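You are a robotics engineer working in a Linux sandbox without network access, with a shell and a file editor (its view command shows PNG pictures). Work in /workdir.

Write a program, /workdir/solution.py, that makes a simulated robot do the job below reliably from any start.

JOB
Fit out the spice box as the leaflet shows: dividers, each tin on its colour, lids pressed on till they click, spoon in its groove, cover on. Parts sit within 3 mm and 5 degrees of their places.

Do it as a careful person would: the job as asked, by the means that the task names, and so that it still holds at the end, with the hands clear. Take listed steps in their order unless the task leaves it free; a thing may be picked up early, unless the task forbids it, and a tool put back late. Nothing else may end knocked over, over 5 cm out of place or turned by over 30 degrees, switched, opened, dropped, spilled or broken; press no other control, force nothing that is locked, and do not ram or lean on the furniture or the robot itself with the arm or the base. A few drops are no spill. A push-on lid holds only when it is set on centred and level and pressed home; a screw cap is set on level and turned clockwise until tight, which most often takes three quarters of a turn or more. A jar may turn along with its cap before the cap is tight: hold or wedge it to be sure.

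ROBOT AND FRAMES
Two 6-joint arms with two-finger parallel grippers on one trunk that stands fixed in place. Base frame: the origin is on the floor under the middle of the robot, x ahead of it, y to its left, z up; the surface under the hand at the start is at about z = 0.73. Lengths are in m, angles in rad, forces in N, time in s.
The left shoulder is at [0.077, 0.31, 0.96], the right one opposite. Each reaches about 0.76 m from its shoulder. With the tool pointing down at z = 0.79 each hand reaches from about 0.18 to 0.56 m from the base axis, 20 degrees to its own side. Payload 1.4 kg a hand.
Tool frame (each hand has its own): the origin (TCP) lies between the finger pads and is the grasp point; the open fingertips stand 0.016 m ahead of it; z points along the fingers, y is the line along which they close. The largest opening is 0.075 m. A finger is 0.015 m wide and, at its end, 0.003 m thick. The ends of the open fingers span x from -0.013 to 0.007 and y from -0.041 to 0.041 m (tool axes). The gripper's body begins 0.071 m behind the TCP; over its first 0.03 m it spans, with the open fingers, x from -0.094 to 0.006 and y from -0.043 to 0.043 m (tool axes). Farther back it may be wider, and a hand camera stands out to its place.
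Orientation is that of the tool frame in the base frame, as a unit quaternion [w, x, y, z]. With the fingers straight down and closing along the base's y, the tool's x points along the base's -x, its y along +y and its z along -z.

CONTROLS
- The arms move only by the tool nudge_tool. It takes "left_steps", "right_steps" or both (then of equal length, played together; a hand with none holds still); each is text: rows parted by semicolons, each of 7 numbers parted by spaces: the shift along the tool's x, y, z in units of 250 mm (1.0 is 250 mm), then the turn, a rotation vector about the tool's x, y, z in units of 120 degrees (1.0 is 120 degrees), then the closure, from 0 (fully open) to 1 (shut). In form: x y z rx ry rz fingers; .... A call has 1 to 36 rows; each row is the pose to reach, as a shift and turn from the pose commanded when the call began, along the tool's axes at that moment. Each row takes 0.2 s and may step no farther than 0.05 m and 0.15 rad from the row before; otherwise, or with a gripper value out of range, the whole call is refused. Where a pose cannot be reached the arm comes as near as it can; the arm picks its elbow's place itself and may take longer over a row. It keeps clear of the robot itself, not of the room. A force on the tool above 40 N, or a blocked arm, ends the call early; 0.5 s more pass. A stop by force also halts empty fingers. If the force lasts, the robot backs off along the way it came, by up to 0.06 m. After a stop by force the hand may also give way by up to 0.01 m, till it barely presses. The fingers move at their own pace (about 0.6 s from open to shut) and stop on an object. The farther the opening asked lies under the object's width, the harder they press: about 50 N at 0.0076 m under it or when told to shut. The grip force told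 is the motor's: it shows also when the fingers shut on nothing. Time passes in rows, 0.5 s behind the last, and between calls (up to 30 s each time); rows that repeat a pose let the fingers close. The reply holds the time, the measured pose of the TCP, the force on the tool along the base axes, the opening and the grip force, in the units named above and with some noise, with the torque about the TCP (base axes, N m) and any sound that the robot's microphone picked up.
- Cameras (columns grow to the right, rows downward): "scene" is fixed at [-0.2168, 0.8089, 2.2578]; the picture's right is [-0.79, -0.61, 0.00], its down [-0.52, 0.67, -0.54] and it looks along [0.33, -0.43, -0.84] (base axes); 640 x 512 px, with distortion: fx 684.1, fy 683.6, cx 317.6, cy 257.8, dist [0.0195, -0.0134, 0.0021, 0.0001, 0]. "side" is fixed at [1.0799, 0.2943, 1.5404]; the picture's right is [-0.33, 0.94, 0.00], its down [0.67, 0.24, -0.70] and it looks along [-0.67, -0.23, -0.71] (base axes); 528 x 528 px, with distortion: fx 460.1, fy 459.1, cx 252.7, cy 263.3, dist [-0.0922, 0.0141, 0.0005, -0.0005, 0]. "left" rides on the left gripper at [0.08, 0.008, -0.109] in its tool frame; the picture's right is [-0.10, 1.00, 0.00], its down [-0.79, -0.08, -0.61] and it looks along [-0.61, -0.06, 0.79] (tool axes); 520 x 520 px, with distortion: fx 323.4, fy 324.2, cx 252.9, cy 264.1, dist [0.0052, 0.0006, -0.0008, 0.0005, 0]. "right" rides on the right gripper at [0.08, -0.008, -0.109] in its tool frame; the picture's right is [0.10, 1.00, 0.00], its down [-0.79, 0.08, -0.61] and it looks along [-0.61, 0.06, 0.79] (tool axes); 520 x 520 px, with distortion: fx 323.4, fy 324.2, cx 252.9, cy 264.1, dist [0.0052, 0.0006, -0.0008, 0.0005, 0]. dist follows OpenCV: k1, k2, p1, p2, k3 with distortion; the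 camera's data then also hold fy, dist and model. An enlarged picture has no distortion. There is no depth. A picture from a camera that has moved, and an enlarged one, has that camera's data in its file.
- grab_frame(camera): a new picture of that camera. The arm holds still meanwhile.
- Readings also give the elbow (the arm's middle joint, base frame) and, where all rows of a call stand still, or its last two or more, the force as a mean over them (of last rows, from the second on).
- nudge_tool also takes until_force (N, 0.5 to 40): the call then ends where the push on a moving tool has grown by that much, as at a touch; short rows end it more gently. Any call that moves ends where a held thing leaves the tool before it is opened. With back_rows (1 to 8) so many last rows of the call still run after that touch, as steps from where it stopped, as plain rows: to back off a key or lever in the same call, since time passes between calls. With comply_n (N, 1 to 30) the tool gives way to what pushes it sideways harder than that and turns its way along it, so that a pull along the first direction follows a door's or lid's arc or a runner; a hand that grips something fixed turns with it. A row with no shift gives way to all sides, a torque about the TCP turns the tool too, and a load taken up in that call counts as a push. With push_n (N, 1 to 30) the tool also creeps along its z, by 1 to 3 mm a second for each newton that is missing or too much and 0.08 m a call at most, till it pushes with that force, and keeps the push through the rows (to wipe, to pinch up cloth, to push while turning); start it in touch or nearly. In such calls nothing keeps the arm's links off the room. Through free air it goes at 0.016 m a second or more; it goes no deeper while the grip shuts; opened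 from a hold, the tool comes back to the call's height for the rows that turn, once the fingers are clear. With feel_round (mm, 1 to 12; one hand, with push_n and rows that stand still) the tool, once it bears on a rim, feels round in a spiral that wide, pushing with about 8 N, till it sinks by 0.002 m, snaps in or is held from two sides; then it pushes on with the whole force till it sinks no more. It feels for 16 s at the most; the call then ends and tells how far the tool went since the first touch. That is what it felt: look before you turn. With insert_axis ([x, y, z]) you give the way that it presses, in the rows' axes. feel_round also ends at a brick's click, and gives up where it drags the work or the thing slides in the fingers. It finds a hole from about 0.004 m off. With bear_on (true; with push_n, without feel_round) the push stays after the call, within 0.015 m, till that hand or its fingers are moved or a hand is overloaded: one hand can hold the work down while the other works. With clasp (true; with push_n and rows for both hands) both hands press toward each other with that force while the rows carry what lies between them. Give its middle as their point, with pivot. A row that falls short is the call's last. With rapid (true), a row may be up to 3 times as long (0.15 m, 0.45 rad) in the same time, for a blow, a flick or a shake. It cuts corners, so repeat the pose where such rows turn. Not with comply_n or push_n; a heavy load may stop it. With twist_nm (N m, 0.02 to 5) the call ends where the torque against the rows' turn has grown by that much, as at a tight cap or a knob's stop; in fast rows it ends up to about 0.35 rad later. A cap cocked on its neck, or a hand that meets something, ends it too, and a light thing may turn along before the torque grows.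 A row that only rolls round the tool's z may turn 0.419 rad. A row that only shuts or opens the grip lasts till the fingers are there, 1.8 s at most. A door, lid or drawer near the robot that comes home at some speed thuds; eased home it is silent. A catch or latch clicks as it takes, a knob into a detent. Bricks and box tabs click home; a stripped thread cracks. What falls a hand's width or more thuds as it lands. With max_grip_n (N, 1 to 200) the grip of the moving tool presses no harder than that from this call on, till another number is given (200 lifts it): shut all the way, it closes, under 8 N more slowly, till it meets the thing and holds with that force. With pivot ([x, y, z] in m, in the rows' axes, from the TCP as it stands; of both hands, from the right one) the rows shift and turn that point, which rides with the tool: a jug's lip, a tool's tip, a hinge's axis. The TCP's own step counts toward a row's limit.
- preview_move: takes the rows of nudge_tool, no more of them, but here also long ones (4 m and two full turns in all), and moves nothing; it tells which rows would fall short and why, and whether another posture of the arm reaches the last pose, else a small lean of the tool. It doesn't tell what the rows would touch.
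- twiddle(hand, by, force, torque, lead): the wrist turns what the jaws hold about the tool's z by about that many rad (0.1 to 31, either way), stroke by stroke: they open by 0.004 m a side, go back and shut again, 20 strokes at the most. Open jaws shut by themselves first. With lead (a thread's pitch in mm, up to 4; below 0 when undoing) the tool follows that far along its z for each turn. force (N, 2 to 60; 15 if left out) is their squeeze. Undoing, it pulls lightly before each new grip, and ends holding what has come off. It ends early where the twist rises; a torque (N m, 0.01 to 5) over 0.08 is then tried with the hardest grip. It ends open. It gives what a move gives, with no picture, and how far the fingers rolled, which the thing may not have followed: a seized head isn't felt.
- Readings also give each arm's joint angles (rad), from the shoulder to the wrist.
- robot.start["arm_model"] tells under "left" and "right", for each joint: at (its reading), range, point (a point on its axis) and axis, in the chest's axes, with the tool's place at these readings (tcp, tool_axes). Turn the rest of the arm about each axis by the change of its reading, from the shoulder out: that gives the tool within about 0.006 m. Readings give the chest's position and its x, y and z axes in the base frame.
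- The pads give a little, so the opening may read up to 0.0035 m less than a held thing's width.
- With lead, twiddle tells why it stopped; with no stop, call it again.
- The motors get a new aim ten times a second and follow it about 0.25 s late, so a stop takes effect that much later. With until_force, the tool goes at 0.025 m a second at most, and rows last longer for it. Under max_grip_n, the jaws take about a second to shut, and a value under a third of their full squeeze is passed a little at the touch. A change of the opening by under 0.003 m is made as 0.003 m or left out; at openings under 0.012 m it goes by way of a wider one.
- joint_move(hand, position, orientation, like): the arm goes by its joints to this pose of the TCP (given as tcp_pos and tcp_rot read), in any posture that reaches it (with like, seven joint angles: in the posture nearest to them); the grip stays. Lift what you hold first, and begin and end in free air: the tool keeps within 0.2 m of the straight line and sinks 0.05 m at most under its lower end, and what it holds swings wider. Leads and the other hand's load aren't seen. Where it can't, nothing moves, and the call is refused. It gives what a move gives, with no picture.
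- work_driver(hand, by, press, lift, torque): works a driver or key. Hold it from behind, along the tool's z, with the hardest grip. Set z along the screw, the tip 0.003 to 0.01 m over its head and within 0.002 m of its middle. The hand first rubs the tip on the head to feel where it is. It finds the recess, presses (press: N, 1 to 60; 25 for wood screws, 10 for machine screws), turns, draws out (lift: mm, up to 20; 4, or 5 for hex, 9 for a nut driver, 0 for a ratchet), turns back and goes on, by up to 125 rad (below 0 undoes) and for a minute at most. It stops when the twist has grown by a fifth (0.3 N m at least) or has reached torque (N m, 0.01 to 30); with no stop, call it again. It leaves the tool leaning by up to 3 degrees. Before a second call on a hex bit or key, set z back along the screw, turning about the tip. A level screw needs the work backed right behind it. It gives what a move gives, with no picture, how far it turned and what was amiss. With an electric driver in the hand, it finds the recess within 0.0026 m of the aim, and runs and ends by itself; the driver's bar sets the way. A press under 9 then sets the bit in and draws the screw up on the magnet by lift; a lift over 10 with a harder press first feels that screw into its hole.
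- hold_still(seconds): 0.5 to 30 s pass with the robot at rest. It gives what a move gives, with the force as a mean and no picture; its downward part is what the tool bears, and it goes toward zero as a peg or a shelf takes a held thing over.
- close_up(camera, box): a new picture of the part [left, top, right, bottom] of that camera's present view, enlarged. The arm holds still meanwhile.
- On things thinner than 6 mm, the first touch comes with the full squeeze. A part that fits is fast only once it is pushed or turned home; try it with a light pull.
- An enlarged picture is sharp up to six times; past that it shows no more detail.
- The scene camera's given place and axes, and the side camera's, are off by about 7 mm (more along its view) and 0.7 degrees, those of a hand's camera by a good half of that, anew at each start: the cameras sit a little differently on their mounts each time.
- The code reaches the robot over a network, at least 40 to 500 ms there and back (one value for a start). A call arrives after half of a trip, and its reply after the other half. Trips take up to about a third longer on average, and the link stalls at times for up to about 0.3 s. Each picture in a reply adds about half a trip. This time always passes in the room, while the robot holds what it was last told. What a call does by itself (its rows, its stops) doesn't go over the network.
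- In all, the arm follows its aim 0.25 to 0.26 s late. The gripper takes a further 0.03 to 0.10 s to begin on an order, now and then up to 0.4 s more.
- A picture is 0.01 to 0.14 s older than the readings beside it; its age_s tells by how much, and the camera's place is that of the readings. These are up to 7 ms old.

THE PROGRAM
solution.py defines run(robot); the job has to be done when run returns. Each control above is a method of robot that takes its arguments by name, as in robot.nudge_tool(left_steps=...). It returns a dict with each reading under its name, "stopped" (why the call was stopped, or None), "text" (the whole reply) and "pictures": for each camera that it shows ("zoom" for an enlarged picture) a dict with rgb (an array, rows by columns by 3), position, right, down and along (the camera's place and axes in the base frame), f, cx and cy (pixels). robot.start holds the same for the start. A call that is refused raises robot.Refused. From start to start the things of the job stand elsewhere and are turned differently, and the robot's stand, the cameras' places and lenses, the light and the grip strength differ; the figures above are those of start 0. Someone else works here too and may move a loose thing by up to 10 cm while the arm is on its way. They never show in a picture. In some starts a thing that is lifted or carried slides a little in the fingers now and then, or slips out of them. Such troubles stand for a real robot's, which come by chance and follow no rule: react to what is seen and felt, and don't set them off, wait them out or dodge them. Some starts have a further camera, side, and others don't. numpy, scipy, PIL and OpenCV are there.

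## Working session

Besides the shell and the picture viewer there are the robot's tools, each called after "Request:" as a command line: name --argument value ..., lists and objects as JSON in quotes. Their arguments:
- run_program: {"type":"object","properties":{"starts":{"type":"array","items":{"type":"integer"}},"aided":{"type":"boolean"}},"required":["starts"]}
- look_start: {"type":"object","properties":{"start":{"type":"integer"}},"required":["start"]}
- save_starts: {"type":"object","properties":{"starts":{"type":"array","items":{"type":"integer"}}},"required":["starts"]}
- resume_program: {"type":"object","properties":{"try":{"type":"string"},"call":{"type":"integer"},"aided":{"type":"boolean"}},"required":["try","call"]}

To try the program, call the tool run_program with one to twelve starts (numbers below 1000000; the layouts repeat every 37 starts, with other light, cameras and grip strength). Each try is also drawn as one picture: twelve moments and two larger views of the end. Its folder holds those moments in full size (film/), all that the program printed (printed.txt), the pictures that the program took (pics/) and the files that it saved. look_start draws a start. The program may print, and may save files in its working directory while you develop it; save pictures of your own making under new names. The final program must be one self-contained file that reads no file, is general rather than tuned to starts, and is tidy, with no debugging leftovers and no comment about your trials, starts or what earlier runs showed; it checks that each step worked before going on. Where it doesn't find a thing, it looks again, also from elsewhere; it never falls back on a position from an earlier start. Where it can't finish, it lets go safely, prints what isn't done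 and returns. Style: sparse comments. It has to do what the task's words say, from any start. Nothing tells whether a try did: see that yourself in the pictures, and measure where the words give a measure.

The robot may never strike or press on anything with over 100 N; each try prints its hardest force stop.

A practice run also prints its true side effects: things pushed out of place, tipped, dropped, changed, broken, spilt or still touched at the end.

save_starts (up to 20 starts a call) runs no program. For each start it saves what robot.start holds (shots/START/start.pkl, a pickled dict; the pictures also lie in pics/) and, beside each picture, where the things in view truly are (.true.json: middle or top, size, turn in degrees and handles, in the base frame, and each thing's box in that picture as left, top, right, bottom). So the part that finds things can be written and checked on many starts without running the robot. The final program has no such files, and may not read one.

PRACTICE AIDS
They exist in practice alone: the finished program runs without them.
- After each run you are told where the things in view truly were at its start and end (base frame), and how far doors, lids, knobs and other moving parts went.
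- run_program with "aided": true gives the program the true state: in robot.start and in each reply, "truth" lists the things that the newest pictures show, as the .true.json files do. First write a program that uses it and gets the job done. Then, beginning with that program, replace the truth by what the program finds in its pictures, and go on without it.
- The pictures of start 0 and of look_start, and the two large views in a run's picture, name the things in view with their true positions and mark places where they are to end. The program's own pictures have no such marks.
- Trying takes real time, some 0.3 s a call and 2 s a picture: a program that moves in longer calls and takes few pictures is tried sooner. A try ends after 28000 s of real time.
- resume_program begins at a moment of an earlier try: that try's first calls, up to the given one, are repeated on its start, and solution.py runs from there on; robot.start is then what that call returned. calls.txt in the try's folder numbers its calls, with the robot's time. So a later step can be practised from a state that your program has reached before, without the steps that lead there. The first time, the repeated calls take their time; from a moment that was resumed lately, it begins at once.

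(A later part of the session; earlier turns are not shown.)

```bash
cd /workdir; cat src/hunt.py src/things.py
```

```text
from find import *  #dev


def level(material, points, z, weight):
    return material, np.insert(points, 2, z, 1), np.tile(UP, (len(points), 1)), weight


def band(material, r, heights, weight):
    a = np.linspace(0, 2 * np.pi, 10, endpoint=False)
    out = np.tile(np.column_stack([np.cos(a), np.sin(a), 0 * a]), (len(heights), 1))
    return material, r * out + np.outer(np.repeat(heights, len(a)), UP), out, weight


class Skin:
    """A thing's look from any side, as groups of points with their material, normals and weight.

    Its heart is a point that shows one of its materials from everywhere; it may lie tipped by up to `tumble`.
    """

    def __init__(self, heart, tumble, *groups):
        self.heart, self.tumble, self.groups = np.array(heart), tumble, groups
        self.materials = {group[0] for group in groups if not group[0].startswith("not ")}


def tin_skin(colour):
    filling = FILLINGS[colour]
    return Skin((0, 0, 0.021), 2.0, band(colour, 0.0237, (0.011, 0.019, 0.028), 0.4),
                band("not " + colour, 0.023, (0.002, 0.038), 0.15), band("not " + colour, 0.034, (0.019,), 0.1),
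                level(filling, disc(0.016, 0.008), 0.037, 0.3), level("not " + filling, disc(0.024, 0.008, 0.022), 0.041, 0.15))


LID_SKIN = Skin((0, 0, 0.008), 1.2, level("steel", disc(0.021, 0.007, 0.013), 0.008, 0.45),
                level("knob", disc(0.003, 0.003), 0.023, 0.15), band("knob", 0.006, (0.018,), 0.15),
                level("not steel", disc(0.034, 0.0085, 0.03), 0.004, 0.25))
SPOON_SKIN = Skin((0.038, 0, 0.005), 0.8, level("steel", patch(-0.05, 0.02, 0, 0, 0.007), 0.003, 0.35),
                  level("steel", disc(0.007, 0.007) + [0.038, 0], 0.005, 0.3),
                  level("not steel", bars(0.032, (-0.01, 0.01), 0.016) - [0.018, 0], 0.003, 0.25),
                  level("not steel", np.array([[-0.06, 0], [0.06, 0], [0.038, 0.016], [0.038, -0.016]]), 0.004, 0.1))
COVER_SKIN = Skin((0, 0, 0.068), 0.8, level("brown", border(0.094, 0.082, 0.04), 0.05, 0.35),
                  level("brass", disc(0.006, 0.006), 0.072, 0.2), level("brown", disc(0.024, 0.016, 0.02), 0.05, 0.15),
                  level("not brown", border(0.108, 0.096, 0.04), 0.05, 0.3))


class Hunt:
    """The search for a thing that may lie anyhow, by the colours that its skin would show in the views.

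    What lies in the hull of one of the sets of points `known` tells nothing.
    """

    def __init__(self, skin, views, known):
        self.skin, self.rng, self.maps = skin, np.random.default_rng(0), []
        for view in views:
            maps = {m: likeness(view, m, slice(None)).reshape(view.h, view.w) for m in skin.materials}
            maps.update({"not " + m: 1 - like for m, like in maps.items()})
            maps["any"] = cv2.blur(np.max([maps[m] for m in skin.materials], 0), (7, 7))
            view = copy.copy(view)
            view.blocked = view.blocked.copy()
            for P in known:
                view.block(P, 0.004)
            self.maps.append((view, maps))

    def look(self, material, P, N=None):
        """For each row of points: how like the material they are where they show, and how much of them shows."""
        like = seen = 0
        for view, maps in self.maps:
            uv = view.project(P)
            u, v = (np.clip(uv[..., k] + 0.5, 0, view.w - 1).astype(int) for k in (0, 1))
            shows = view.clear(uv) * (1 if N is None else np.clip(np.sum(N * unit(view.T[:3, 3] - P), -1) - 0.2, 0, 1))
            like, seen = like + np.mean(shows * maps[material][v, u], -1), seen + np.mean(shows, -1)
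        return like / (seen + 0.001), seen

    def scores(self, hearts, R):
        total, weights, possible = -0.1, 0.1, True
        for material, P, N, weight in self.skin.groups:
            P = hearts[:, None] + (P - self.skin.heart) @ R.transpose(0, 2, 1)
            like, seen = self.look(material, P, N @ R.transpose(0, 2, 1))
            weight = weight * seen / (seen + 0.1)
            total, weights = total + weight * np.log(like + 0.03), weights + weight
            if material in self.skin.materials:
                possible &= P[..., 2].min(1) > TABLE - 0.008
        return np.exp(total / weights - 0.06 * np.linalg.norm(R[:, :2, 2], axis=1)) * possible

    def turns(self, spread):
        return Rotation.from_rotvec(self.rng.normal(size=spread.shape) * spread).as_matrix()

    def seek(self, places, count=6):
        """The likeliest poses with the heart near one of these places, each with its score."""
        like, seen = self.look("any", places[:, None])
        places = places[np.argsort(-like * np.minimum(seen, 2))[:300]]
        found = []
        for tipped in self.skin.tumble * np.array([0.05, 0.2, 0.4, 0.8]):
            hearts = np.repeat(places, 40, 0) + self.rng.uniform(-0.003, 0.003, (40 * len(places), 3))
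            R = self.turns(np.tile([0.7 * tipped, 0.7 * tipped, 0], (len(hearts), 1)))
            R = R @ self.turns(np.tile([0, 0, 9.0], (len(hearts), 1)))
            best = np.argsort(-self.scores(hearts, R) * (R[:, 2, 2] > np.cos(self.skin.tumble)))[:15]
            found.append((hearts[best], R[best]))
        hearts, R = (np.concatenate(c) for c in zip(*found))
        for size in 0.8 ** np.arange(9):
            spread = np.tile(np.outer(np.linspace(0, size, 50), np.ones(3)), (len(R), 1))
            tried = np.repeat(hearts, 50, 0) + self.rng.normal(size=spread.shape) * 0.005 * spread
            turned = np.repeat(R, 50, 0) @ self.turns(0.2 * spread)
            scores = self.scores(tried, turned).reshape(-1, 50)
            best = scores.argmax(1) + 50 * np.arange(len(R))
            hearts, R, scores = tried[best], turned[best], scores.max(1)
        chosen = []
        for k in np.argsort(-scores):
            if all(np.linalg.norm(hearts[k] - hearts[j]) > 0.012 or R[k, :, 2] @ R[j, :, 2] < 0.95 for j in chosen):
                chosen.append(k)
        return [(scores[k], frame(hearts[k] - R[k] @ self.skin.heart, R[k])) for k in chosen[:count]]
from hunt import *  #dev

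RESTING = [0.02, 0.02, 0.002, 0.004, 0.004, 0.3]
FALLEN = [0.01, 0.01, 0.01, 0.15, 0.15, 0.15]


def turns(count, period=2 * np.pi):
    return np.arange(count) * period / count


# For each kind of thing that is not round: the turns at which to seek its pattern, and the poses that look alike in it.
SWEEPS = {"box": (turns(60), [np.eye(4)]),
          "rack": (turns(24, np.pi), [flat(0, y, 0, yaw) for y in (0, 0.034, -0.034) for yaw in turns(2)]),
          "spoon": (turns(90), [flat(0, 0, 0, yaw) for yaw in turns(2)]),
          "cover": (turns(24, np.pi), [flat(0, 0, 0, yaw) for yaw in turns(2, np.pi)])}
INSET = {"box": 0.02, "rack": 0.02, "cover": 0.02, "spoon": 0.0025}


class Thing:
    """Something on the table, with its pose T while that is known, and its seat in the box if it has one.

    It is astray while it lies tipped or on top of something.
    """

    def __init__(self, kind, shape, pattern=None, radius=0.024, symmetry=24, seat=None, name=None, skin=None):
        self.kind, self.name, self.shape, self.pattern, self.skin = kind, name or kind, shape, pattern, skin
        self.radius, self.symmetry, self.seat = radius, turns(symmetry), seat
        self.T = self.last = self.tin = None
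        self.done, self.fast, self.astray, self.tries, self.riders = False, False, False, 0, {}

    def put(self, T):
        self.T = T
        for rider, seat in self.riders.items():
            rider.put(None if T is None else T @ seat)

    def stand(self, T):
        """T without the tilt that the thing would not keep in a grip."""
        return T if self.astray and self.kind in ("tin", "lid", "cover") else upright(T, self.kind == "spoon")

    def carry(self, rider, T):
        self.riders[rider] = inv(self.T) @ T
        rider.put(T)

    def load(self):
        """This thing and all that it carries."""
        return [self] + [t for rider in self.riders for t in rider.load()]

    def turned_round(self, T):
        """The pose with the ends of a tin swapped, and its label where it was."""
        return T @ frame([0, 0, 0.0385], rot([np.pi, 0, 0]))

    def outline(self):
        if self.kind == "tin" and self.astray:
            return tin_shape(self.colour, True)

        def parts(thing, T):
            return [(thing.shape, T)] + [p for rider, seat in thing.riders.items() for p in parts(rider, T @ seat)]
        return Group(parts(self, np.eye(4)))


class World:
    """The things, where they stand, and the room that they leave."""

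    def __init__(self):
        self.box = Thing("box", box_shape(), FRAME_PATTERN, 0.1, 1)
        self.rack = Thing("rack", rack_shape(), RACK_PATTERN, 0.055, 1)
        self.leaflet = Thing("leaflet", leaflet_shape(), LEAFLET_PATTERN, 0.2, 1)
        self.dividers = [Thing("divider", divider_shape(0.09, (-0.03, 0.03)), None, 0.09, 2, flat(0, 0), "long divider")]
        self.dividers += [Thing("divider", divider_shape(0.06), None, 0.06, 2, flat(x, 0, 0, np.pi / 2), "short divider")
                          for x in (0.03, -0.03)]
        self.tins = [Thing("tin", tin_shape(colour), tin_pattern(colour), seat=flat(*at), name=f"{colour} tin",
                           skin=tin_skin(colour))
                     for colour, at in SPOTS.items()]
        for tin, colour in zip(self.tins, SPOTS):
            tin.colour = colour
        self.lids = [Thing("lid", lid_shape(), LID_PATTERN, skin=LID_SKIN) for _ in SPOTS]
        self.spoon = Thing("spoon", spoon_shape(), SPOON_PATTERN, 0.054, 1, flat(0, -0.079, 0.02), skin=SPOON_SKIN)
        self.cover = Thing("cover", cover_shape(), COVER_PATTERN, 0.13, 2, flat(0, -0.0182, 0.02), skin=COVER_SKIN)
        self.rack.riders = {d: flat(0, y, 0.006) for d, y in zip(self.dividers, (0.034, 0, -0.034))}
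        self.parts = [*self.dividers, *self.tins, *self.lids, self.spoon, self.cover]
        self.things = [self.box, self.leaflet, self.rack, *self.parts]
        self.wall, self.mishaps = AREA[2], []

    def todo(self):
        return [t for t in self.parts if not t.done]

    def take(self, thing):
        for t in self.things:
            t.riders.pop(thing, None)
        thing.put(None)
        thing.astray = False

    def lose(self, thing):
        if thing.T is not None:
            thing.last = thing.T
        self.take(thing)

    def stow(self, thing, T):
        """Note that a thing stands at T in the box; a lid that is fast has taken its tin along."""
        if thing.fast:
            self.box.carry(thing.tin, T @ flat(0, 0, -NECK))
        (thing.tin or self.box).carry(thing, T)

    def offset(self, thing):
        return inv(self.box.T @ thing.seat) @ thing.T

    def placed(self, thing):
        """Whether a thing stands near enough to its seat; slots and the rim centre what is down in them."""
        X = self.offset(thing)
        turned = len(thing.symmetry) < 3 and abs(wrap(yaw_of(X), 2 * np.pi / len(thing.symmetry))) > 0.065
        near = 0.004 if thing.kind in ("divider", "cover") else min(0.0019 + 0.0001 * thing.tries, 0.0025)
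        return not turned and np.hypot(*X[:2, 3]) < near

    def misgiving(self, T):
        """What speaks against a pose of the tool that is like one at which something went wrong."""
        cost = 0.0
        for bad in self.mishaps:
            X = inv(bad) @ T
            tips = (np.sum(X[:3, 3] ** 2) + 0.02 ** 2 * (1 - X[1, 1] ** 2)) / 0.013 ** 2
            cost += 0.5 * np.exp(-tips) * (1 + np.exp(-(3 - np.trace(X[:3, :3])) / 0.2 ** 2))
        return cost

    def others(self, *these):
        return [t for t in self.things if t.T is not None and t not in these]

    def scene(self, *without):
        return [(t.shape, t.T) for t in self.others(self.leaflet, *without)]

    def around(self, thing, T):
        """Shapes and poses of what may hide a thing at T."""
        return [(t.shape, t.T) for t in self.others(self.leaflet, thing.tin, *thing.load())
                if np.linalg.norm(t.T[:2, 3] - T[:2, 3]) < t.radius + thing.radius + 0.1]

    def distance(self, P, things):
        gap = np.full(len(P), 1.0)
        for t in things:
            near = np.linalg.norm(P[:, :2] - t.T[:2, 3], axis=1) < 1.5 * t.radius + 0.09
            if near.any():
                gap[near] = np.minimum(gap[near], t.shape.distance(apply(inv(t.T), P[near])))
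        return gap

    def clearance(self, P, room, *ignored):
        """The least gap between points, less the room that each wants, and anything around."""
        fixed = np.minimum(P[:, 1] - self.wall - 0.01, P[:, 2] - TABLE + 0.006)
        return float(np.min(np.minimum(fixed, self.distance(P, self.others(*ignored))) - room))

    def headroom(self, T):
        """The gap between a hand at T, with what it may hold, and the leaflet or the wall."""
        P = apply(T, np.vstack([hand_points(0.075)[0][::3], lattice((-0.025,) * 3, (0.025, 0.025, 0.04), 0.03)]))
        leaflet = [] if self.leaflet.T is None else [self.leaflet]
        return float(min(self.distance(P, leaflet).min(), P[:, 1].min() - self.wall))

    def best_views(self, thing, T, views, count):
        def worth(view):
            P = apply(T, thing.shape.rows[::4, 0])
            seen = view.clear(view.project(P)) & (apply(inv(view.T), P)[:, 2] > 0.03)
            return seen.mean() ** 2 * unit(view.T[:3, 3] - T[:3, 3])[2] / np.linalg.norm(view.T[:3, 3] - T[:3, 3])
        return [v for v in sorted(views, key=worth, reverse=True)[:count] if worth(v) > 0.05]

    def fit(self, thing, T, view, within=0.012, turn=0.08):
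        """Fit a thing that stands on the table to one view."""
        sigma = np.array(FALLEN if thing.astray else RESTING)
        if len(thing.symmetry) > 2:
            sigma[5], turn = 0.001, 0
        if thing is self.spoon and within > 0.015:
            sigma[2:5] = 0.005, 0.1, 0.15
        return Fit([view], thing.outline(), T, sigma, self.around(thing, T), [within, within, within / 2 * thing.astray, 0, 0, turn])

    def locate(self, thing, plan):
        """Find a thing in the plan's views; returns how sure that is, or 0 where it is not found."""
        solid = self.others(thing, self.spoon, *self.dividers)

        def taken(xy):
            P = np.column_stack([xy, np.full(len(xy), TABLE + 0.005)])
            return (self.distance(P, solid) < INSET.get(thing.kind, 0.012)) | (xy[:, 1] < self.wall)

        yaws, doubts = SWEEPS.get(thing.kind, ([0.0], [np.eye(4)]))
        sure, places = 0.0, plan.seek(thing.pattern, yaws, 3, taken=taken)
        for score, x, y, yaw in places:
            for doubt in doubts if score > max(0.42, 0.8 * places[0][0]) else ():
                T = flat(x, y, TABLE + FLOOR * (thing is self.box), yaw) @ doubt
                fits = [self.fit(thing, T, view, 0.018, 0.12) for view in self.best_views(thing, T, plan.views, 2)]
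                fits = [f for f in fits if f.count > 12]
                if fits and score * np.mean([f.support for f in fits]) > sure:
                    sure, best = score * np.mean([f.support for f in fits]), max(fits, key=lambda f: f.support * f.count ** 0.5)
        thing.sure = sure  #dev
        if sure < 0.2:
            return 0.0
        again = self.fit(thing, thing.stand(best.T), best.traces[0].view, 0.018, 0.04)
        thing.put(thing.stand(max(best, again, key=lambda f: f.support).T))
        return sure

    def guesses(self, thing, views, centre):
        """Poses near this point in which a thing may have come to rest, each with a score."""
        others, found = self.others(thing), [] if thing.T is None else [(0.7, thing.T)]
        if thing.last is not None and thing.last[2, 3] < TABLE + 0.06:
            found += [(0.7, thing.last), (0.7, flat(*thing.last[:2, 3], TABLE + FLOOR, yaw_of(thing.last)))]
        if thing.skin:
            places = lattice(np.r_[centre[:2] - 0.15, TABLE + 0.005], np.r_[centre[:2] + 0.15, TABLE + 0.125], 0.008)
            alike = [apply(t.T, t.shape.rows[:, 0]) for t in others if t.kind == "lid" and "steel" in thing.skin.materials]
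            if thing.kind == "tin":
                found.append((0.7, self.box.T @ thing.seat))
                alike.append(apply(self.box.T @ thing.seat, np.insert(disc(0.023, 0.004), 2, 0, 1)))
            found += Hunt(thing.skin, views, alike).seek(places[self.distance(places, others) > 0.001])
        return found

    def hunt(self, thing, views, centre):
        """Find a thing that may have fallen near this point; returns how sure that is, or 0 where it is not found."""
        others, thing.astray = self.others(thing), True
        sigma, shape = np.r_[FALLEN[:5], FALLEN[5] if len(thing.symmetry) < 3 else 0.001], thing.outline()

        def tried(score, T):
            scene = self.around(thing, T)
            for search in ([0.004, 0.004, 0.006, 0.1, 0.1, 0], [0.002, 0.002, 0.002, 0.05, 0.05, 0]):
                T = Fit(views, shape, T, sigma, scene, search, (0.004, 0.003, 0.002)).T
            fits = [Fit([view], shape, T, sigma / 5, scene) for view in views]
            P = apply(T, thing.shape.rows[:, 0])
            gaps = np.minimum(self.distance(P, others), P[:, 2] - TABLE)
            rests = P[:, 2].min() > TABLE - 0.009 and gaps.min() < 0.016 and self.distance(P.mean(0)[None], others) > -0.004
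            worth = score * sum(f.count for f in fits) / (sum(f.sought for f in fits) + 20) * bool(rests)
            self.tried.append((score, worth, gaps.min(), T, fits))  #dev
            return worth, score, T

        found = [tried(*guess) for guess in self.guesses(thing, views, centre)]
        sure, score, T = max(found, key=lambda f: f[0], default=(0, 0, None))
        if sure and thing.kind == "tin" and T[2, 2] < 0.5:
            sure, score, T = max((sure, score, T), tried(score, thing.turned_round(T)), key=lambda f: f[0])
        if sure < 0.28:
            thing.astray = False
            return 0.0
        thing.astray = T[2, 2] < np.cos(0.08) or T[2, 3] > TABLE + 0.006 or not thing.skin
        thing.put(T if thing.astray else flat(*T[:2, 3], TABLE, yaw_of(T)))
        return sure

    def find_room(self, views):
        """Find the leaflet, and the wall where the table ends on the right."""
        plan = Plan(views, (*AREA[:1], 0.95, -0.7, 0.6), 0.008, 0.25)
        _, x, y, yaw = plan.seek(LEAFLET_PATTERN, np.linspace(-0.6, 0.6, 31))[0]
        self.leaflet.put(flat(x, y, TABLE, yaw))
        rows = (plan.xy[:, 0, 0] > 0.3) & (plan.xy[:, 0, 0] < 0.7)
        wood = np.percentile(plan.layer("table", 0.0)[rows], 70, axis=0) > 0.5
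        self.wall = plan.xy[0, np.argmax(wood), 1]
```

```bash
cd /workdir; cat src/grasps.py src/main.py build.py pipeline.py drops.py devkit.py
```

```text
from arm import *  #dev
from things import *  #dev
from plan0 import *  #dev

LEANS = np.radians(np.arange(-30, 56, 5))
TIP = np.array([0, 0, 0.0157])


class Grasp:
    """The tool's pose in a thing's frame, with the thing's width there and the opening to come with.

    The thing is set down at the pose `slant` from the one in which it is to come to rest.
    """

    def __init__(self, T, width=0.0, wide=0.0, cost=0.0, slant=np.eye(4)):
        self.T, self.width, self.wide, self.loose, self.cost = T, width, wide, min(width + 0.008, wide), cost
        self.lean, self.slant = np.arccos(-T[2, 2]), slant


def pinch(x, foot, yaw, lean, width, wide, cost=0.0):
    """A grasp at x along the thing, with the fingertips' lowest corner at the height foot."""
    R = pointing(yaw, lean)
    height = foot + 0.0052 * np.cos(lean) + 0.0055 * abs(np.sin(lean))
    cost += 4 * lean ** 2 + 30 * max(abs(lean) - 0.45, 0) ** 2
    return Grasp(frame([x, 0, height] - R @ [0, 0, 0.0105], R), width, wide, cost)


def grasps_for(thing):
    if thing.kind == "divider":
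        best = 0.072 - thing.radius
        return [pinch(x, 0.004, 0, lean, 0.005, 0.019, 25 * abs(x - best) + 4 * lean ** 2) for lean in LEANS[2:-4]
                for x in best + np.arange(-0.05, 0.021, 0.01) if abs(x) < 0.7 * thing.radius]
    if thing.kind == "tin":
        return [pinch(0, 0.0305, 0, lean, 0.047, 0.066) for lean in LEANS]
    if thing.kind == "lid":
        return [pinch(0, 0.0112, 0, lean, 0.0143, 0.032) for lean in LEANS]
    if thing.kind == "spoon":
        ways = [*itertools.product(np.arange(-0.035, 0.02, 0.01), turns(2), LEANS[:-3]), (-0.046, 0, 0.7), (-0.046, 0, 0.8)]
        return [pinch(x, 0, yaw, lean, 0.006, 0.02, 20 * abs(x - 0.005)) for x, yaw, lean in ways]
    return [pinch(0, 0.0555, yaw, lean, 0.0224, 0.045, 4 * lean ** 2) for yaw in turns(18) for lean in LEANS[3:-4]]


def righting_grasps(thing):
    """Grasps across a tin or a lid that has toppled; let go at a slant on the edge of its foot, it rocks upright."""
    z, r, most = (0.029, 0.0235, 0.55) if thing.kind == "tin" else (0.004, 0.025, 0.85)
    grasps = []
    for side, lean, slant in itertools.product((1, -1), (0.2, 0.5, 0.7, 0.85), (0.5 * most, most)):
        R, edge = pointing(0, side * (lean + slant)), flat(side * r, 0)
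        grasps.append(Grasp(frame([0, 0, z] - R @ [0, 0, 0.0115], R), 2 * r, 2 * r + 0.014, slant + lean ** 2,
                            edge @ frame(R=rot([0, side * slant, 0])) @ inv(edge)))
    return grasps


def strokes(arm, thing):
    """Ways to draw a thing nearer: the first pose of what draws it, its shifts from there, and the cost.

    The shut fingers draw the box from behind its near wall.
    The spoon rakes a lid in by its knob, which it holds in the hollow between bowl and handle.
    """
    out = np.r_[unit(thing.T[:2, 3] - arm.chain.base), 0]
    bearing, found = np.arctan2(out[1], out[0]), []
    if thing.kind == "box":
        inner = -thing.T[:2, :2].T @ out[:2]
        point = apply(thing.T, np.r_[inner * np.min([0.073, 0.043] / np.abs(inner)), 0.014])
        for lean, length in itertools.product((0.2, 0.3, 0.4), (0.05, 0.035)):
            R = pointing(bearing, lean)
            found.append((frame(point - R @ TIP, R), np.outer([0.25, 0.5, 0.75, 1], -length * out), lean - 40 * length))
        return found
    ways = (1, -1), (0, 0.15, -0.15, 0.35, -0.35), (0, 0.07), (0.075, 0.055, 0.035), (0.015, 0.02, 0.024)
    for side, skew, pitch, length, along in itertools.product(*ways):
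        knob = flat(*thing.T[:3, 3] + UP * 0.012, bearing + skew)
        legs = (np.outer([0, 0.2, 0.5, 0.75, 1], [-length, side * length, 0]) + [0, side * 0.012, 0]) @ knob[:3, :3].T
        S = knob @ frame(R=rot([0, -pitch, 0])) @ flat(-along, -side * 0.018)
        found.append((S, legs, 30 * arm.span(frame(legs[-1]) @ thing.T) + 150 * along - 22.2))
    return found


def stroke_effort(world, arm, thing, T, legs):
    """What speaks against a stroke of the hand from T, and against the thing's way before it."""
    (P, room), others = hand_points(0.0), world.others(thing, world.spoon)
    outline = apply(thing.T, thing.shape.rows[::3, 0]) * [1, 1, 0] + UP * (TABLE + 0.002)
    cost = strain(arm, T, 0.02) + strain(arm, frame(legs[-1]) @ T, 0.02) + world.misgiving(T)
    for way in (legs[-1], legs[-3], np.zeros(3)) if np.isfinite(cost) else ():
        gap = world.clearance(apply(frame(way) @ T, P), room, thing, world.spoon)
        free = min(world.distance(outline + way, others).min(), (outline + way)[:, 1].min() - world.wall - 0.01)
        if gap < 0.002 or way.any() and free < 0.002:
            return np.inf
        cost += 50 * (max(0.008 - gap, 0) + max(0.008 - free, 0))
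    return cost


def best_stroke(world, arm, thing, hold):
    """The cost, the tool's first pose and the shifts of the best stroke; hold is the tool's pose in what draws."""
    best = np.inf, None, None
    for S, legs, cost in sorted(strokes(arm, thing), key=lambda stroke: stroke[2]):
        if cost < best[0]:
            best = min(best, (cost + stroke_effort(world, arm, thing, S @ hold, legs), S @ hold, legs), key=lambda b: b[0])
    return best


def lookouts(world, arm, point):
    """Two poses from which an arm sees this point of the table from different sides."""
    bearing, found = np.arctan2(*(point[:2] - arm.chain.base)[::-1]), []
    for yaw, lean, roll in itertools.product((0, 0.5, -0.5, 1, -1), np.arange(-0.45, 0.8, 0.15), (0, 0.3, -0.3)):
        T = gazing(arm, point, pointing(bearing + yaw, lean) @ rot([roll, 0, 0]), 0.32)
        eye = apply(T, arm.mount[:3, 3])
        if T[2, 3] > TABLE + 0.14 and min(T[0, 3], eye[0]) > 0.21 and world.headroom(T) > 0.03:
            found.append((strain(arm, T, 0) + 10 * np.sum((eye - point)[:2] ** 2) + 0.1 * yaw ** 2, eye, T))
    pairs = list(itertools.combinations([f for f in found if f[0] < 1.5], 2))
    pair = min(pairs, key=lambda p: p[0][0] + p[1][0] + 8 * max(0.2 - np.linalg.norm(p[0][1] - p[1][1]), 0), default=())
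    return [T for _, _, T in pair]


def strain(arm, T, care):
    """What speaks against the posture that holds the tool at T; infinite where it is out of reach."""
    idle = PARK["right" if arm.name == "left" else "left"]
    if np.linalg.norm(apply(T, [[0, 0, 0], [0.08, 0, -0.11], [0, 0, -0.2]])[:, :2] - idle[:2], axis=1).min() < 0.2:
        return np.inf
    slack = arm.slack(T)
    if slack > 0.05:
        slack = min(slack, arm.slack(raised(T, 0.03)) + 0.02)
    if slack < 0.05:
        return np.inf
    q = arm.posture(T)
    bend = 2 * np.arccos(min(np.cos(arm.chain.bend(q) / 2) + 0.012, 0.997))
    return 30 * max(0.2 - slack, 0) ** 2 + 0.05 * q[5] ** 2 + care * (1 / np.sin(min(bend, np.pi / 2)) - 1) ** 2


def efforts(world, arm, thing, grasps, T, placing, before=None):
    """For each grasp of a thing at T: the least cost, and the pose in which the hand then has the thing.

    Grasps that failed `before` are passed over. Near the robot, a flat thing may be rolled a little in taking it.
    """
    rolls = (0, -0.08, 0.08, -0.16, 0.16) if thing.kind in ("divider", "spoon") and T[0, 3] < 0.3 and not placing else (0,)
    stances = [thing.stand(T) @ frame(R=rot(UP * yaw) @ rot([roll, 0, 0])) for yaw in thing.symmetry for roll in rolls]
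    found = [(np.inf, None)] * len(grasps)
    for k, grasp in enumerate(grasps):
        if before and before[k][1] is None:
            continue
        P, room = hand_points(grasp.loose if placing else grasp.wide)
        best = found[k]
        poses = [S @ grasp.slant if placing else S for S in stances]
        askew = [0, 20, 0] if placing or not thing.astray else [1.5, 20, 0]
        costs = [askew @ (S @ grasp.T)[2, :3] ** 2 + strain(arm, S @ grasp.T, 2.0 if placing else 0.4) for S in poses]
        for cost, S in sorted(zip(costs, poses), key=lambda s: s[0]):
            if cost >= best[0]:
                break
            gap, berth = world.clearance(apply(S @ grasp.T, P), room, thing), arm.berth(S @ grasp.T, P)
            if gap > 0.001 and berth > -0.005:
                cost += 150 * max(0.005 - gap, 0) + 120 * max(0.018 - berth, 0) + world.misgiving(S @ grasp.T)
                cost += 30 * arm.blinded(S @ grasp.T)
                best = min(best, (cost, S), key=lambda b: b[0])
        found[k] = best
    return found


class Trip:
    """The cheapest way for one arm to bring a thing from one pose to another, given the efforts at both."""

    def __init__(self, arm, thing, grasps, picks, places, care=1.0):
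        costs = [care * g.cost + a[0] + b[0] for g, a, b in zip(grasps, picks, places)]
        k = int(np.argmin(costs))
        self.arm, self.thing, self.cost, self.grasp = arm, thing, costs[k], grasps[k]
        self.source, self.target = picks[k][1], places[k][1]
        self.final, self.inside, self.errand, self.faults = False, False, None, 0

    def goal(self, height=0.0, offset=np.eye(4)):
        """The tool's pose that holds the thing so high over its seat."""
        return raised(self.box.T @ self.seat @ offset @ inv(self.held), height)
from job import *  #dev


def run(robot):
    job = Job(robot)
    try:
        job.survey()
        job.work()
    except Exception as trouble:
        print(f"Stopped: {trouble}.")
    finally:
        job.leave()
    left = [thing.name for thing in job.world.todo()]
    print("Not done: " + ", ".join(left) + "." if left else "The spice box is fitted out and covered.")
import re
HEAD='''"""Fit out the spice box: dividers, tins, lids, spoon and cover.

Things are found by their colours and then placed exactly by fitting their edges in the hand cameras' pictures.
One hand carries each part while the other one's camera watches it go into the box.
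"""
'''
PARTS=[('core','Geometry and pictures'),('kin','Kinematics'),('fit','Fitting shapes to pictures'),('tones','Colours'),('shapes','Shapes'),
 ('find','Seeking things'),('hunt','Seeking things that have fallen'),('things','The things on the table'),('arm','Moving an arm'),('calib','Calibration'),('plan0','Poses to look from'),('grasps','Grasps'),('job','The job'),('main',None)]
out=HEAD
for k,(name,title) in enumerate(PARTS):
    lines=[l for l in open(f'/workdir/src/{name}.py').read().split('\n') if not l.rstrip().endswith('#dev')]
    text='\n'.join(lines).strip('\n')+'\n'
    if k==0:
        i=text.index('\nUP ='); out+=text[:i]+f'\n# {title}\n'+text[i:]
    else:
        out+='\n\n'+(f'# {title}\n\n' if title else '')+text
out=re.sub(r'\n{4,}','\n\n\n',out)
assert '#dev' not in out and 'note(' not in out and 'self.said' not in out
compile(out,'solution.py','exec'); open('/workdir/final.py','w').write(out); print(out.count('\n'),'lines; longest',max(map(len,out.split('\n'))))
import sys; sys.path.insert(0,'/workdir')
from devkit import *
from job import *
@harness
def run(R):
    J=begin(R)
    try: J.work()
    except Trouble as t: print('STOPPED',t)
    J.leave()
    print('left:',[t.name for t in J.world.todo()])
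import sys; sys.path.insert(0,'/workdir')
from devkit import *
from job import *
class Seq:
    def __init__(s,v): s.v=list(v)
    def __format__(s,f): return format(s.v.pop(0),f)
def inject(J,p,seed):
    rng=np.random.default_rng(seed); plain=Job.travel; had=set()
    def travel(self,arm,T):
        trip=self.trip
        if not(arm.holding and trip.thing.kind!='divider' and id(trip.thing) not in had and rng.random()<p[trip.thing.kind]): return plain(self,arm,T)
        def follow(path):
            del arm.follow
            if not 6<len(path)<34: return arm.follow(path)
            had.add(id(trip.thing)); ks=np.arange(3,len(path)-3)
            P=np.array([apply(path[k+1]@trip.held,[0,0,0]) for k in ks]); P[:,2]=TABLE+.004
            gap=self.world.distance(P,self.world.others()); w=np.where(gap<.015,3.,1.); k=rng.choice(ks,p=w/w.sum())
            rows=[arm.order(X) for X in path[:k+2]]; rows+=[rows[-1]]*4
            op=1-(trip.grasp.width+.008)/OPEN
            text='; '.join(' '.join(f'{v:.5f}' for v in [*untwist(inv(arm.aim)@X)/ROW,op if k<=i<k+3 else 1]) for i,X in enumerate(rows[:36]))
            try: self.link.call('nudge_tool',**{arm.name+'_steps':text})
            except Trouble: return arm.follow(path)
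            arm.aim=rows[:36][-1]; note('DROP',trip.thing.name,'c',self.link.robot.count()); arm.grip(0)
        arm.follow=follow
        return plain(self,arm,T)
    Job.travel=travel
@harness
def run(R):
    J=begin(R); inject(J,dict(tin=.5,lid=.45,spoon=.9,cover=.9),int(R.start['left_tcp_pos'][0]*1e4))
    while J.world.todo():
        try: J.work()
        except Trouble as t:
            print('STOPPED',t); note('STOPPED',t)
            if J.holding():
                with contextlib.suppress(Trouble): J.shed(J.trip)
            t=J.world.todo()[0]; t.done=True
            if t.kind=='tin': J.world.box.carry(t,J.world.box.T@t.seat); break
    J.leave()
    print('left:',[t.name for t in J.world.todo()])
import sys; sys.path.insert(0,'/workdir'); sys.path.insert(0,'/workdir/src')
import pickle, time
class Rec:
    """logs every call"""
    def __init__(s,robot):
        s._r=robot; s.base=0; s.start=robot.start; s.Refused=robot.Refused
        s.log=[('start',{},{k:v for k,v in robot.start.items() if k!='pictures'},0)]; s.t0=time.time()
    def __getattr__(s,name):
        def f(**k):
            r=getattr(s._r,name)(**k)
            s.log.append((name,k,{a:b for a,b in r.items() if a!='pictures'},time.time()-s.t0)); return r
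        return f
    def count(s): return len(s.log)-1+s.base
    def save(s): pickle.dump(s.log,open('log.pkl','wb'))
import os, glob, traceback, numpy as np
np.set_printoptions(precision=1,suppress=True,linewidth=170)
def key(r): return '_'.join('%.4f'%v for v in [r['t']/100,*r['left_tcp_pos'],*r['right_tcp_pos']])
def checkpoint(job,name):
    """pickle the job with the number of calls made so far"""
    R=job.link.robot
    if R.log[-1][0] in('grab_frame','close_up'): job.link.call('hold_still',seconds=.5)
    job.debug=None; job.world.tried=[]
    if job.trip is not None: job.trip.views=None
    job.__dict__.pop('after',None)
    for a in job.arms:
        if a.lens is not None: a.lens=__import__('copy').copy(a.lens); a.lens.rgb=a.lens.img=a.lens.tones=a.lens.blocked=None
    job.link.robot=None; last=job.link.last; job.link.last={k:v for k,v in last.items() if k not in('pictures','truth')}
    n=len(R.log)-1+R.base; os.makedirs('/workdir/ck',exist_ok=True)
    pickle.dump((job,n,name),open(f'/workdir/ck/{key(last)}.pkl','wb')); job.link.robot=R; job.link.last=last
    print(f'{name}@{n}',end=' ',flush=True)
def restore(R):
    if R.start['t']==0: return None
    vec=lambda k:np.array(k.split('_'),float); me=vec(key(R.start))
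    f=min(glob.glob('/workdir/ck/*.pkl'),key=lambda f:np.linalg.norm(vec(os.path.basename(f)[:-4])-me)); print('restored, off by %.4f'%np.linalg.norm(vec(os.path.basename(f)[:-4])-me))
    job,R.base,name=pickle.load(open(f,'rb')); job.link.robot=R; job.link.last=R.start; job.stage=name; return job
def mm(d): return ' '.join(f'{v:.1f}' for v in np.r_[np.asarray(d[:3])*1e3,np.degrees(d[3:])])
def harness(f):
    def run(robot):
        R=Rec(robot)
        try: f(R)
        except Exception: print('\n'.join(traceback.format_exc().splitlines()[-7:]))
        finally: R.save()
    return run
def refresh(J):
    """take shapes, grasps and the like from the current code"""
    import job
    class S: start=J.start0; Refused=Exception
    N=job.Job(S())
    for a,b in zip(J.world.things,N.world.things):
        for k,v in b.__dict__.items():
            if k not in('T','done','riders','last','tin','fast','tries') and not (a.kind=='lid' and k in('seat','name')) or k not in a.__dict__: a.__dict__[k]=v
    for a,b in [(J,N),(J.link,N.link),(J.world,N.world),*zip(J.arms,N.arms)]:
        for k,v in b.__dict__.items(): a.__dict__.setdefault(k,v)
    for a in J.arms:
        if a.lens is None: a.look()
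def begin(R):
    import job
    J=restore(R)
    if J is None:
        J=job.Job(R); J.start0={k:v for k,v in R.start.items() if k not in('pictures','truth')}; J.survey(); checkpoint(J,'S')
    else: refresh(J)
    job.Job.after=lambda s,t: t.done and checkpoint(s,t.kind[0]+str(s.world.parts.index(t)))
    return J

def note(*words): print(*words,file=open('notes.txt','a'))
def snap(job,fits):
    import cv2
    from core import apply
    ims={}
    for f in fits:
        k=0
        for t in getattr(f,'traces',[]):
            im=ims.setdefault(id(t.view),np.ascontiguousarray((255*(t.view.img[:,:,::-1]/255)**.75).astype(np.uint8)))
            g=f.good[k:k+len(t.P)] if f.count else np.zeros(len(t.P),bool); k+=len(t.P)
            uv=t.view.project(apply(f.T,t.P)) if f is fits[-1] else t.uv
            for (u,v),ok in zip(np.rint(uv).astype(int),g):
                if 0<=v<im.shape[0] and 0<=u<im.shape[1]: im[v,u]=((0,255,0) if ok else (255,0,255)) if f is fits[-1] else ((255,255,0) if ok else (0,0,255))
    if ims: cv2.imwrite('d%04d.png'%job.link.robot.count(),np.hstack([cv2.resize(i,(520,520)) for i in ims.values()]))
def which(R):
    d=[np.linalg.norm(np.r_[R.start['left_tcp_pos'],R.start['right_tcp_pos']]-v) for v in np.load('/workdir/tmp/homes.npy')]
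    return int(np.argmin(d))
```

```bash
cd /workdir; cat src/shapes.py tmp/h3.py
```

```text
from fit import *  #dev
from tones import *  #dev

TABLE = 0.73
FLOOR = 0.01
NECK = 0.035
SPOTS = {"red": (0.06, 0.03), "yellow": (0.0, 0.03), "green": (-0.06, 0.03),
         "blue": (0.06, -0.03), "black": (0.0, -0.03), "purple": (-0.06, -0.03)}
FINGER = np.array([[6.3, 23.5, -52.4], [5.5, 7.7, -12.4], [5.4, 2.9, 15.2], [4.4, 0.5, 15.7],
                   [-6.1, 0.5, 15.7], [-18.9, 0.45, 1.25], [-54, 2.7, -38.6]]) / 1000


def finger_shape(opening):
    s = Shape()
    for side in (1, -1):
        V = ((FINGER + [0, opening / 2, 0]) * [1, side, 1])[::side]
        for a, b in zip(V, V[1:]):
            s.line(a, b, [1, 0, 0], [1, 0, 0], crease=LIGHTER, step=0.0012 if max(a[2], b[2]) > 0.01 else 0.003)
    return s


def gripper_parts(opening):
    """Convex sets of points, in the tool's frame, that hold the fingers and the gripper's body."""
    parts = [np.array([[x, y, z] for x in (-0.09, 0.006) for y in (-0.05, 0.05) for z in (-0.069, -0.11)])]
    for side in (1, -1):
        V = np.vstack([FINGER, [[0.007, 0.002, -0.07], [0.007, 0.025, -0.07], [-0.07, 0.025, -0.07],
                                [-0.07, 0.002, -0.07], [0.0055, 0, -0.0124], [-0.031, 0, -0.0124]]])
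        V = (V + [0, opening / 2, 0]) * [1, side, 1]
        parts += [V[V[:, 2] > -0.013], V[V[:, 2] < -0.012]]
    return parts


@functools.cache
def hand_points(opening):
    """Points on the hand in the tool's frame, and how much room each one wants."""
    z = np.r_[15.7, 13:-12:-3, -16:-71:-9] / 1000
    back = np.interp(-z, -FINGER[4:, 2], FINGER[4:, 0])
    thick = np.interp(-z, -FINGER[2::-1, 2], FINGER[2::-1, 1])
    finger = np.array([[0.0055 + (b - 0.0055) * s, opening / 2 + t * k, h]
                       for h, b, t in zip(z, back, thick) for s in np.linspace(0, 1, 5) for k in (0, 1)])
    body = np.vstack([lattice((-0.094, -0.045, -0.2), (0.006, 0.045, -0.071), 0.022),
                      lattice((0.03, -0.03, -0.15), (0.1, 0.03, -0.1), 0.022)])
    finger = np.vstack([finger, lattice((-0.08, opening / 2, -0.08), (0, opening / 2 + 0.022, -0.065), 0.022)])
    P = np.vstack([finger, finger * [1, -1, 1], body])
    return P, np.clip(-0.1 * P[:, 2], 0, 0.01)


def lattice(low, high, step):
    axes = [np.linspace(a, b, int((b - a) / step + 1.5)) for a, b in zip(low, high)]
    return np.stack(np.meshgrid(*axes), -1).reshape(-1, len(axes))


def oblong(x0, x1, y0, y1):
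    return np.array([[x0, y0], [x1, y0], [x1, y1], [x0, y1]])


def contrast(inside, outside):
    """The direction of the change in log colour from one material to another."""
    a, b, light = np.subtract(MATERIALS[outside][:3], MATERIALS[inside][:3])
    return unit([light + a, light, light + b])


def box_shape():
    """The box, from the middle of its six spots on its floor."""
    s = Shape()
    s.trust = 3
    for colour, at in SPOTS.items():
        s.ring(0.0228, 0, crease=contrast(colour, "table"), face="paint", at=at, n=28)
    s.trust = 1
    s.outline(oblong(-0.0878, 0.0878, -0.0578, 0.0578), 0, crease=-LIGHTER, face="paint")
    s.trust = 0.3
    s.outline(oblong(-0.0877, 0.0877, -0.0578, 0.0578), 0.028, rim=LIGHTER, crease=LIGHTER, face="mouth")
    s.outline(oblong(-0.0621, 0.0621, -0.0943, -0.064), 0.028, rim=ANY, crease=LIGHTER, face="mouth")
    lip, shoulder = oblong(-0.0932, 0.0932, -0.0998, 0.0632), oblong(-0.0994, 0.0994, -0.106, 0.0694)
    s.outline(lip, 0.0278, crease=-LIGHTER)
    s.trust = 0.6
    s.outline(lip, 0.0278, rim=LIGHTER, face="above slope")
    s.outline(shoulder, 0.02, rim=LIGHTER, crease=-LIGHTER, face="below slope")
    s.corners(shoulder, -FLOOR, 0.019, LIGHTER)
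    s.trust = 0.1
    s.outline(shoulder, -FLOOR, rim=LIGHTER, face="foot")
    for x0, x1, y0, y1, z in [(-93, -88, -99.5, 63, 27.5), (88, 93, -99.5, 63, 27.5),
                              (-93, 93, 58, 63, 27.5), (-93, 93, -64, -58, 27.5),
                              (-93, 93, -99.5, -94.5, 27.5), (-99, -93, -106, 69, 20),
                              (93, 99, -106, 69, 20), (-99, 99, 63, 69, 20),
                              (-99, 99, -106, -94.5, 20), (-99, 99, -106, 69, 0)]:
        s.block(np.array([x0, y0, -10]) / 1000, np.array([x1, y1, z]) / 1000)
    return s


def tin_shape(colour, whole=False):
    """A tin; `whole` adds the edges that tell its ends apart when it lies on its side."""
    s = Shape()
    label = LIGHTER if colour == "black" else contrast(colour, "table")
    s.ring(0.02367, 0.0075, crease=label, face="band", n=36)
    s.ring(0.02367, 0.031, crease=-label, face="band", n=36)
    s.ring(0.021, 0.0416, crease=LIGHTER, rim=-LIGHTER, face="mouth")
    s.ring(0.0227, 0.0416, rim=-LIGHTER, crease=-LIGHTER)
    if whole:
        s.ring(0.0235, 0, rim=ANY, crease=ANY, face="foot", n=36)
        s.ring(0.0233, 0.0347, crease=ANY, face="band", n=36)
        s.walls.append((0.0237, 0.009, 0.03, label))
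    s.drums += [(0.022, 0, 0.0417), (0.0234, 0, 0.0345)]
    return s


def lid_shape():
    s = Shape()
    s.ring(0.02505, 0.00835, rim=WARMER, crease=-LIGHTER, n=80)
    s.ring(0.00705, 0.0233, rim=LIGHTER, n=24)
    s.walls.append((0.00715, 0.018, 0.023, LIGHTER))
    s.drums += [(0.0056, 0.008, 0.017), (0.007, 0.017, 0.023), (0.0245, 0, 0.0082)]
    return s


def divider_shape(half, notches=()):
    """A divider, from the middle of its lower edge; without notches on top it has one below."""
    s, foot = Shape(), oblong(-half, half, -0.0024, 0.0024)
    ends = [-half, *(x + dx for x in notches for dx in (-0.003, 0.003)), half]
    for x0, x1 in zip(ends[::2], ends[1::2]):
        s.outline(oblong(x0 + 0.0002, x1 - 0.0002, -0.0024, 0.0024), 0.0258, rim=ANY, crease=-LIGHTER, step=0.0015)
    s.outline(foot, 0.0002, rim=ANY, face="foot", step=0.003)
    s.corners(foot, 0.001, 0.025, ANY)
    low = 0.014 if notches else 0.001
    for x, side in itertools.product(ends[1:-1] or (-0.003, 0.003), (1, -1)):
        s.line((x, side * 0.0024, low), (x, side * 0.0024, low + 0.011), (0, side, 0), (0, side, 0), crease=ANY, step=0.0015)
    s.block((-half + 0.0005, -0.0021, 0.0005), (half - 0.0005, 0.0021, 0.0255))
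    return s


def rack_shape():
    s = Shape()
    s.outline(oblong(-0.054, 0.054, -0.0475, 0.0475), 0.006, rim=contrast("brown", "table"))
    for x0, x1 in ((-0.0475, -0.0365), (0.0365, 0.0475)):
        for y0, y1 in ((-0.0475, -0.0375), (-0.0305, -0.0035), (0.0035, 0.0305), (0.0375, 0.0475)):
            s.outline(oblong(x0, x1, y0, y1), 0.016, crease=-LIGHTER, rim=ANY)
            s.block((x0 + 0.001, y0 + 0.001, 0), (x1 - 0.001, y1 - 0.001, 0.015))
    s.block((-0.053, -0.0465, 0), (0.053, 0.0465, 0.005))
    return s


def spoon_shape():
    """The spoon, from the middle of its length, with its bowl toward +x."""
    s = Shape()
    handle = [[0.023, 0.00237, 0.0034], [-0.0538, 0.00424, 0.0025], [-0.0538, -0.00424, 0.0025], [0.023, -0.00237, 0.0034]]
    for a, b, step in zip(handle, handle[1:], (0.002, 0.0006, 0.002)):
        s.line(a, b, crease=WARMER, step=step)
    a = np.linspace(-2.8, 2.8, 36)
    s.add(np.column_stack([0.0383 + 0.0152 * np.cos(a), 0.01055 * np.sin(a), 0.0062 + 0 * a]),
          unit(np.column_stack([-0.0152 * np.sin(a), 0.01055 * np.cos(a), 0 * a])), UP, UP, SKIP, WARMER)
    s.block((-0.054, -0.004, 0), (0.023, 0.004, 0.002))
    s.block((0.025, -0.009, 0), (0.052, 0.009, 0.003))
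    return s


def cover_shape():
    s = Shape()
    foot, gold = oblong(-0.0992, 0.0992, -0.0875, 0.0875), contrast("brass", "brown")
    s.outline(foot, 0, rim=LIGHTER, face="foot")
    s.corners(foot, 0, 0.049, LIGHTER)
    s.outline(oblong(-0.0988, 0.0988, -0.0871, 0.0871), 0.05, rim=LIGHTER)
    s.outline(oblong(-0.0877, 0.0877, -0.076, 0.076), 0.05, crease=gold, face="paint")
    s.outline(oblong(-0.0855, 0.0855, -0.0738, 0.0738), 0.05, crease=-gold, face="paint")
    s.ring(0.0141, 0.0517, crease=gold, face="paint", n=24)
    s.ring(0.0098, 0.0746, rim=ANY, n=24)
    s.drums += [(0.007, 0.05, 0.066), (0.0108, 0.066, 0.0725)]
    s.block((-0.099, -0.087, 0), (0.099, 0.087, 0.0495))
    return s


def leaflet_shape():
    """The leaning leaflet and its stand as steps, from the middle of its lower edge."""
    s = Shape()
    for z in np.arange(0, 0.26, 0.02):
        s.block((0.577 * z, -0.215, 0), (0.25, 0.215, z + 0.02))
    return s
"""h3.py RUNGLOB [kind] [step]: run the hunt again on the recorded views"""
from tmp.h1 import *
from tmp.ev import recs
def hunts(d):
    f=open(d+'/hunt.pkl','rb'); out=[]
    while True:
        try: out.append(pickle.load(f))
        except EOFError: return out
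def cases(pat,kind=None,step=1):
    for d in sorted(glob.glob(f'/workdir/runs/{pat}')):
        if not os.path.exists(d+'/hunt.pkl'): continue
        P=Player(d); J=Job(P); W=J.world
        for c,k,centre,last,vs,Ts in hunts(d)[::step]:
            th=W.things[k]
            if kind and th.kind!=kind: continue
            idx=[i for i in sorted(P.pic) if i+P.base<=c and P.L[i][0]=='grab_frame'][-len(vs):]; V=[]
            for i,(T,tool,op,bl) in zip(idx,vs):
                v=View(loadpic(P.pic[i])); v.T,v.tool,v.blocked=T,tool,bl.astype(np.uint8); V.append(v)
            for t,T in zip(W.things,Ts): t.T=T; t.riders={}
            th.T=None; th.last=last if last is not None and last[2,3]>TABLE+.06 else None
            name=NAMES[th.colour] if th.kind=='tin' else dict(lid='tin lid',spoon='spoon',cover='cover',divider='divider')[th.kind]
            tr=[t for l in P.L[:idx[-1]+1] for t in l[2].get('truth',[]) if name in t['name']][-1:] if th.kind!='lid' else [t for i in idx for t in P.L[i][2].get('truth',[]) if name in t['name']]
            yield os.path.basename(d),c,W,th,V,centre,tr
if __name__=='__main__':
    for d,c,W,th,V,centre,tr in cases(sys.argv[1],*sys.argv[2:3],*map(int,sys.argv[3:4])):
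        W.tried=[]; sure=W.hunt(th,V,centre); s=sorted((t[1] for t in W.tried),reverse=True)
        if not sure: print(d,c,th.name,'none %.2f'%s[0],'dist %.2f'%min([np.linalg.norm(np.subtract(t['centre'],centre)[:2]) for t in tr] or [9])); continue
        p=apply(th.T,[0,0,dict(tin=.021,lid=.0117,spoon=.003,cover=.038,divider=.013)[th.kind]]); t=min(tr,key=lambda t:np.linalg.norm(p-t['centre']))
        rival=max([x[1] for x in W.tried if x[3][:3,2]@th.T[:3,2]<.8 or np.linalg.norm(x[3][:3,3]-th.T[:3,3])>.02] or [0])
        print(d,c,th.name,'%.2f (%.2f)'%(sure,rival),(p-t['centre'])*1e3,'tilt %.0f/%d'%(np.degrees(np.arccos(th.T[2,2])),t['tilt']),'axis %.0f'%np.degrees(np.arctan2(th.T[1,2],th.T[0,2])),'yaw',t['yaw'],flush=True)
```

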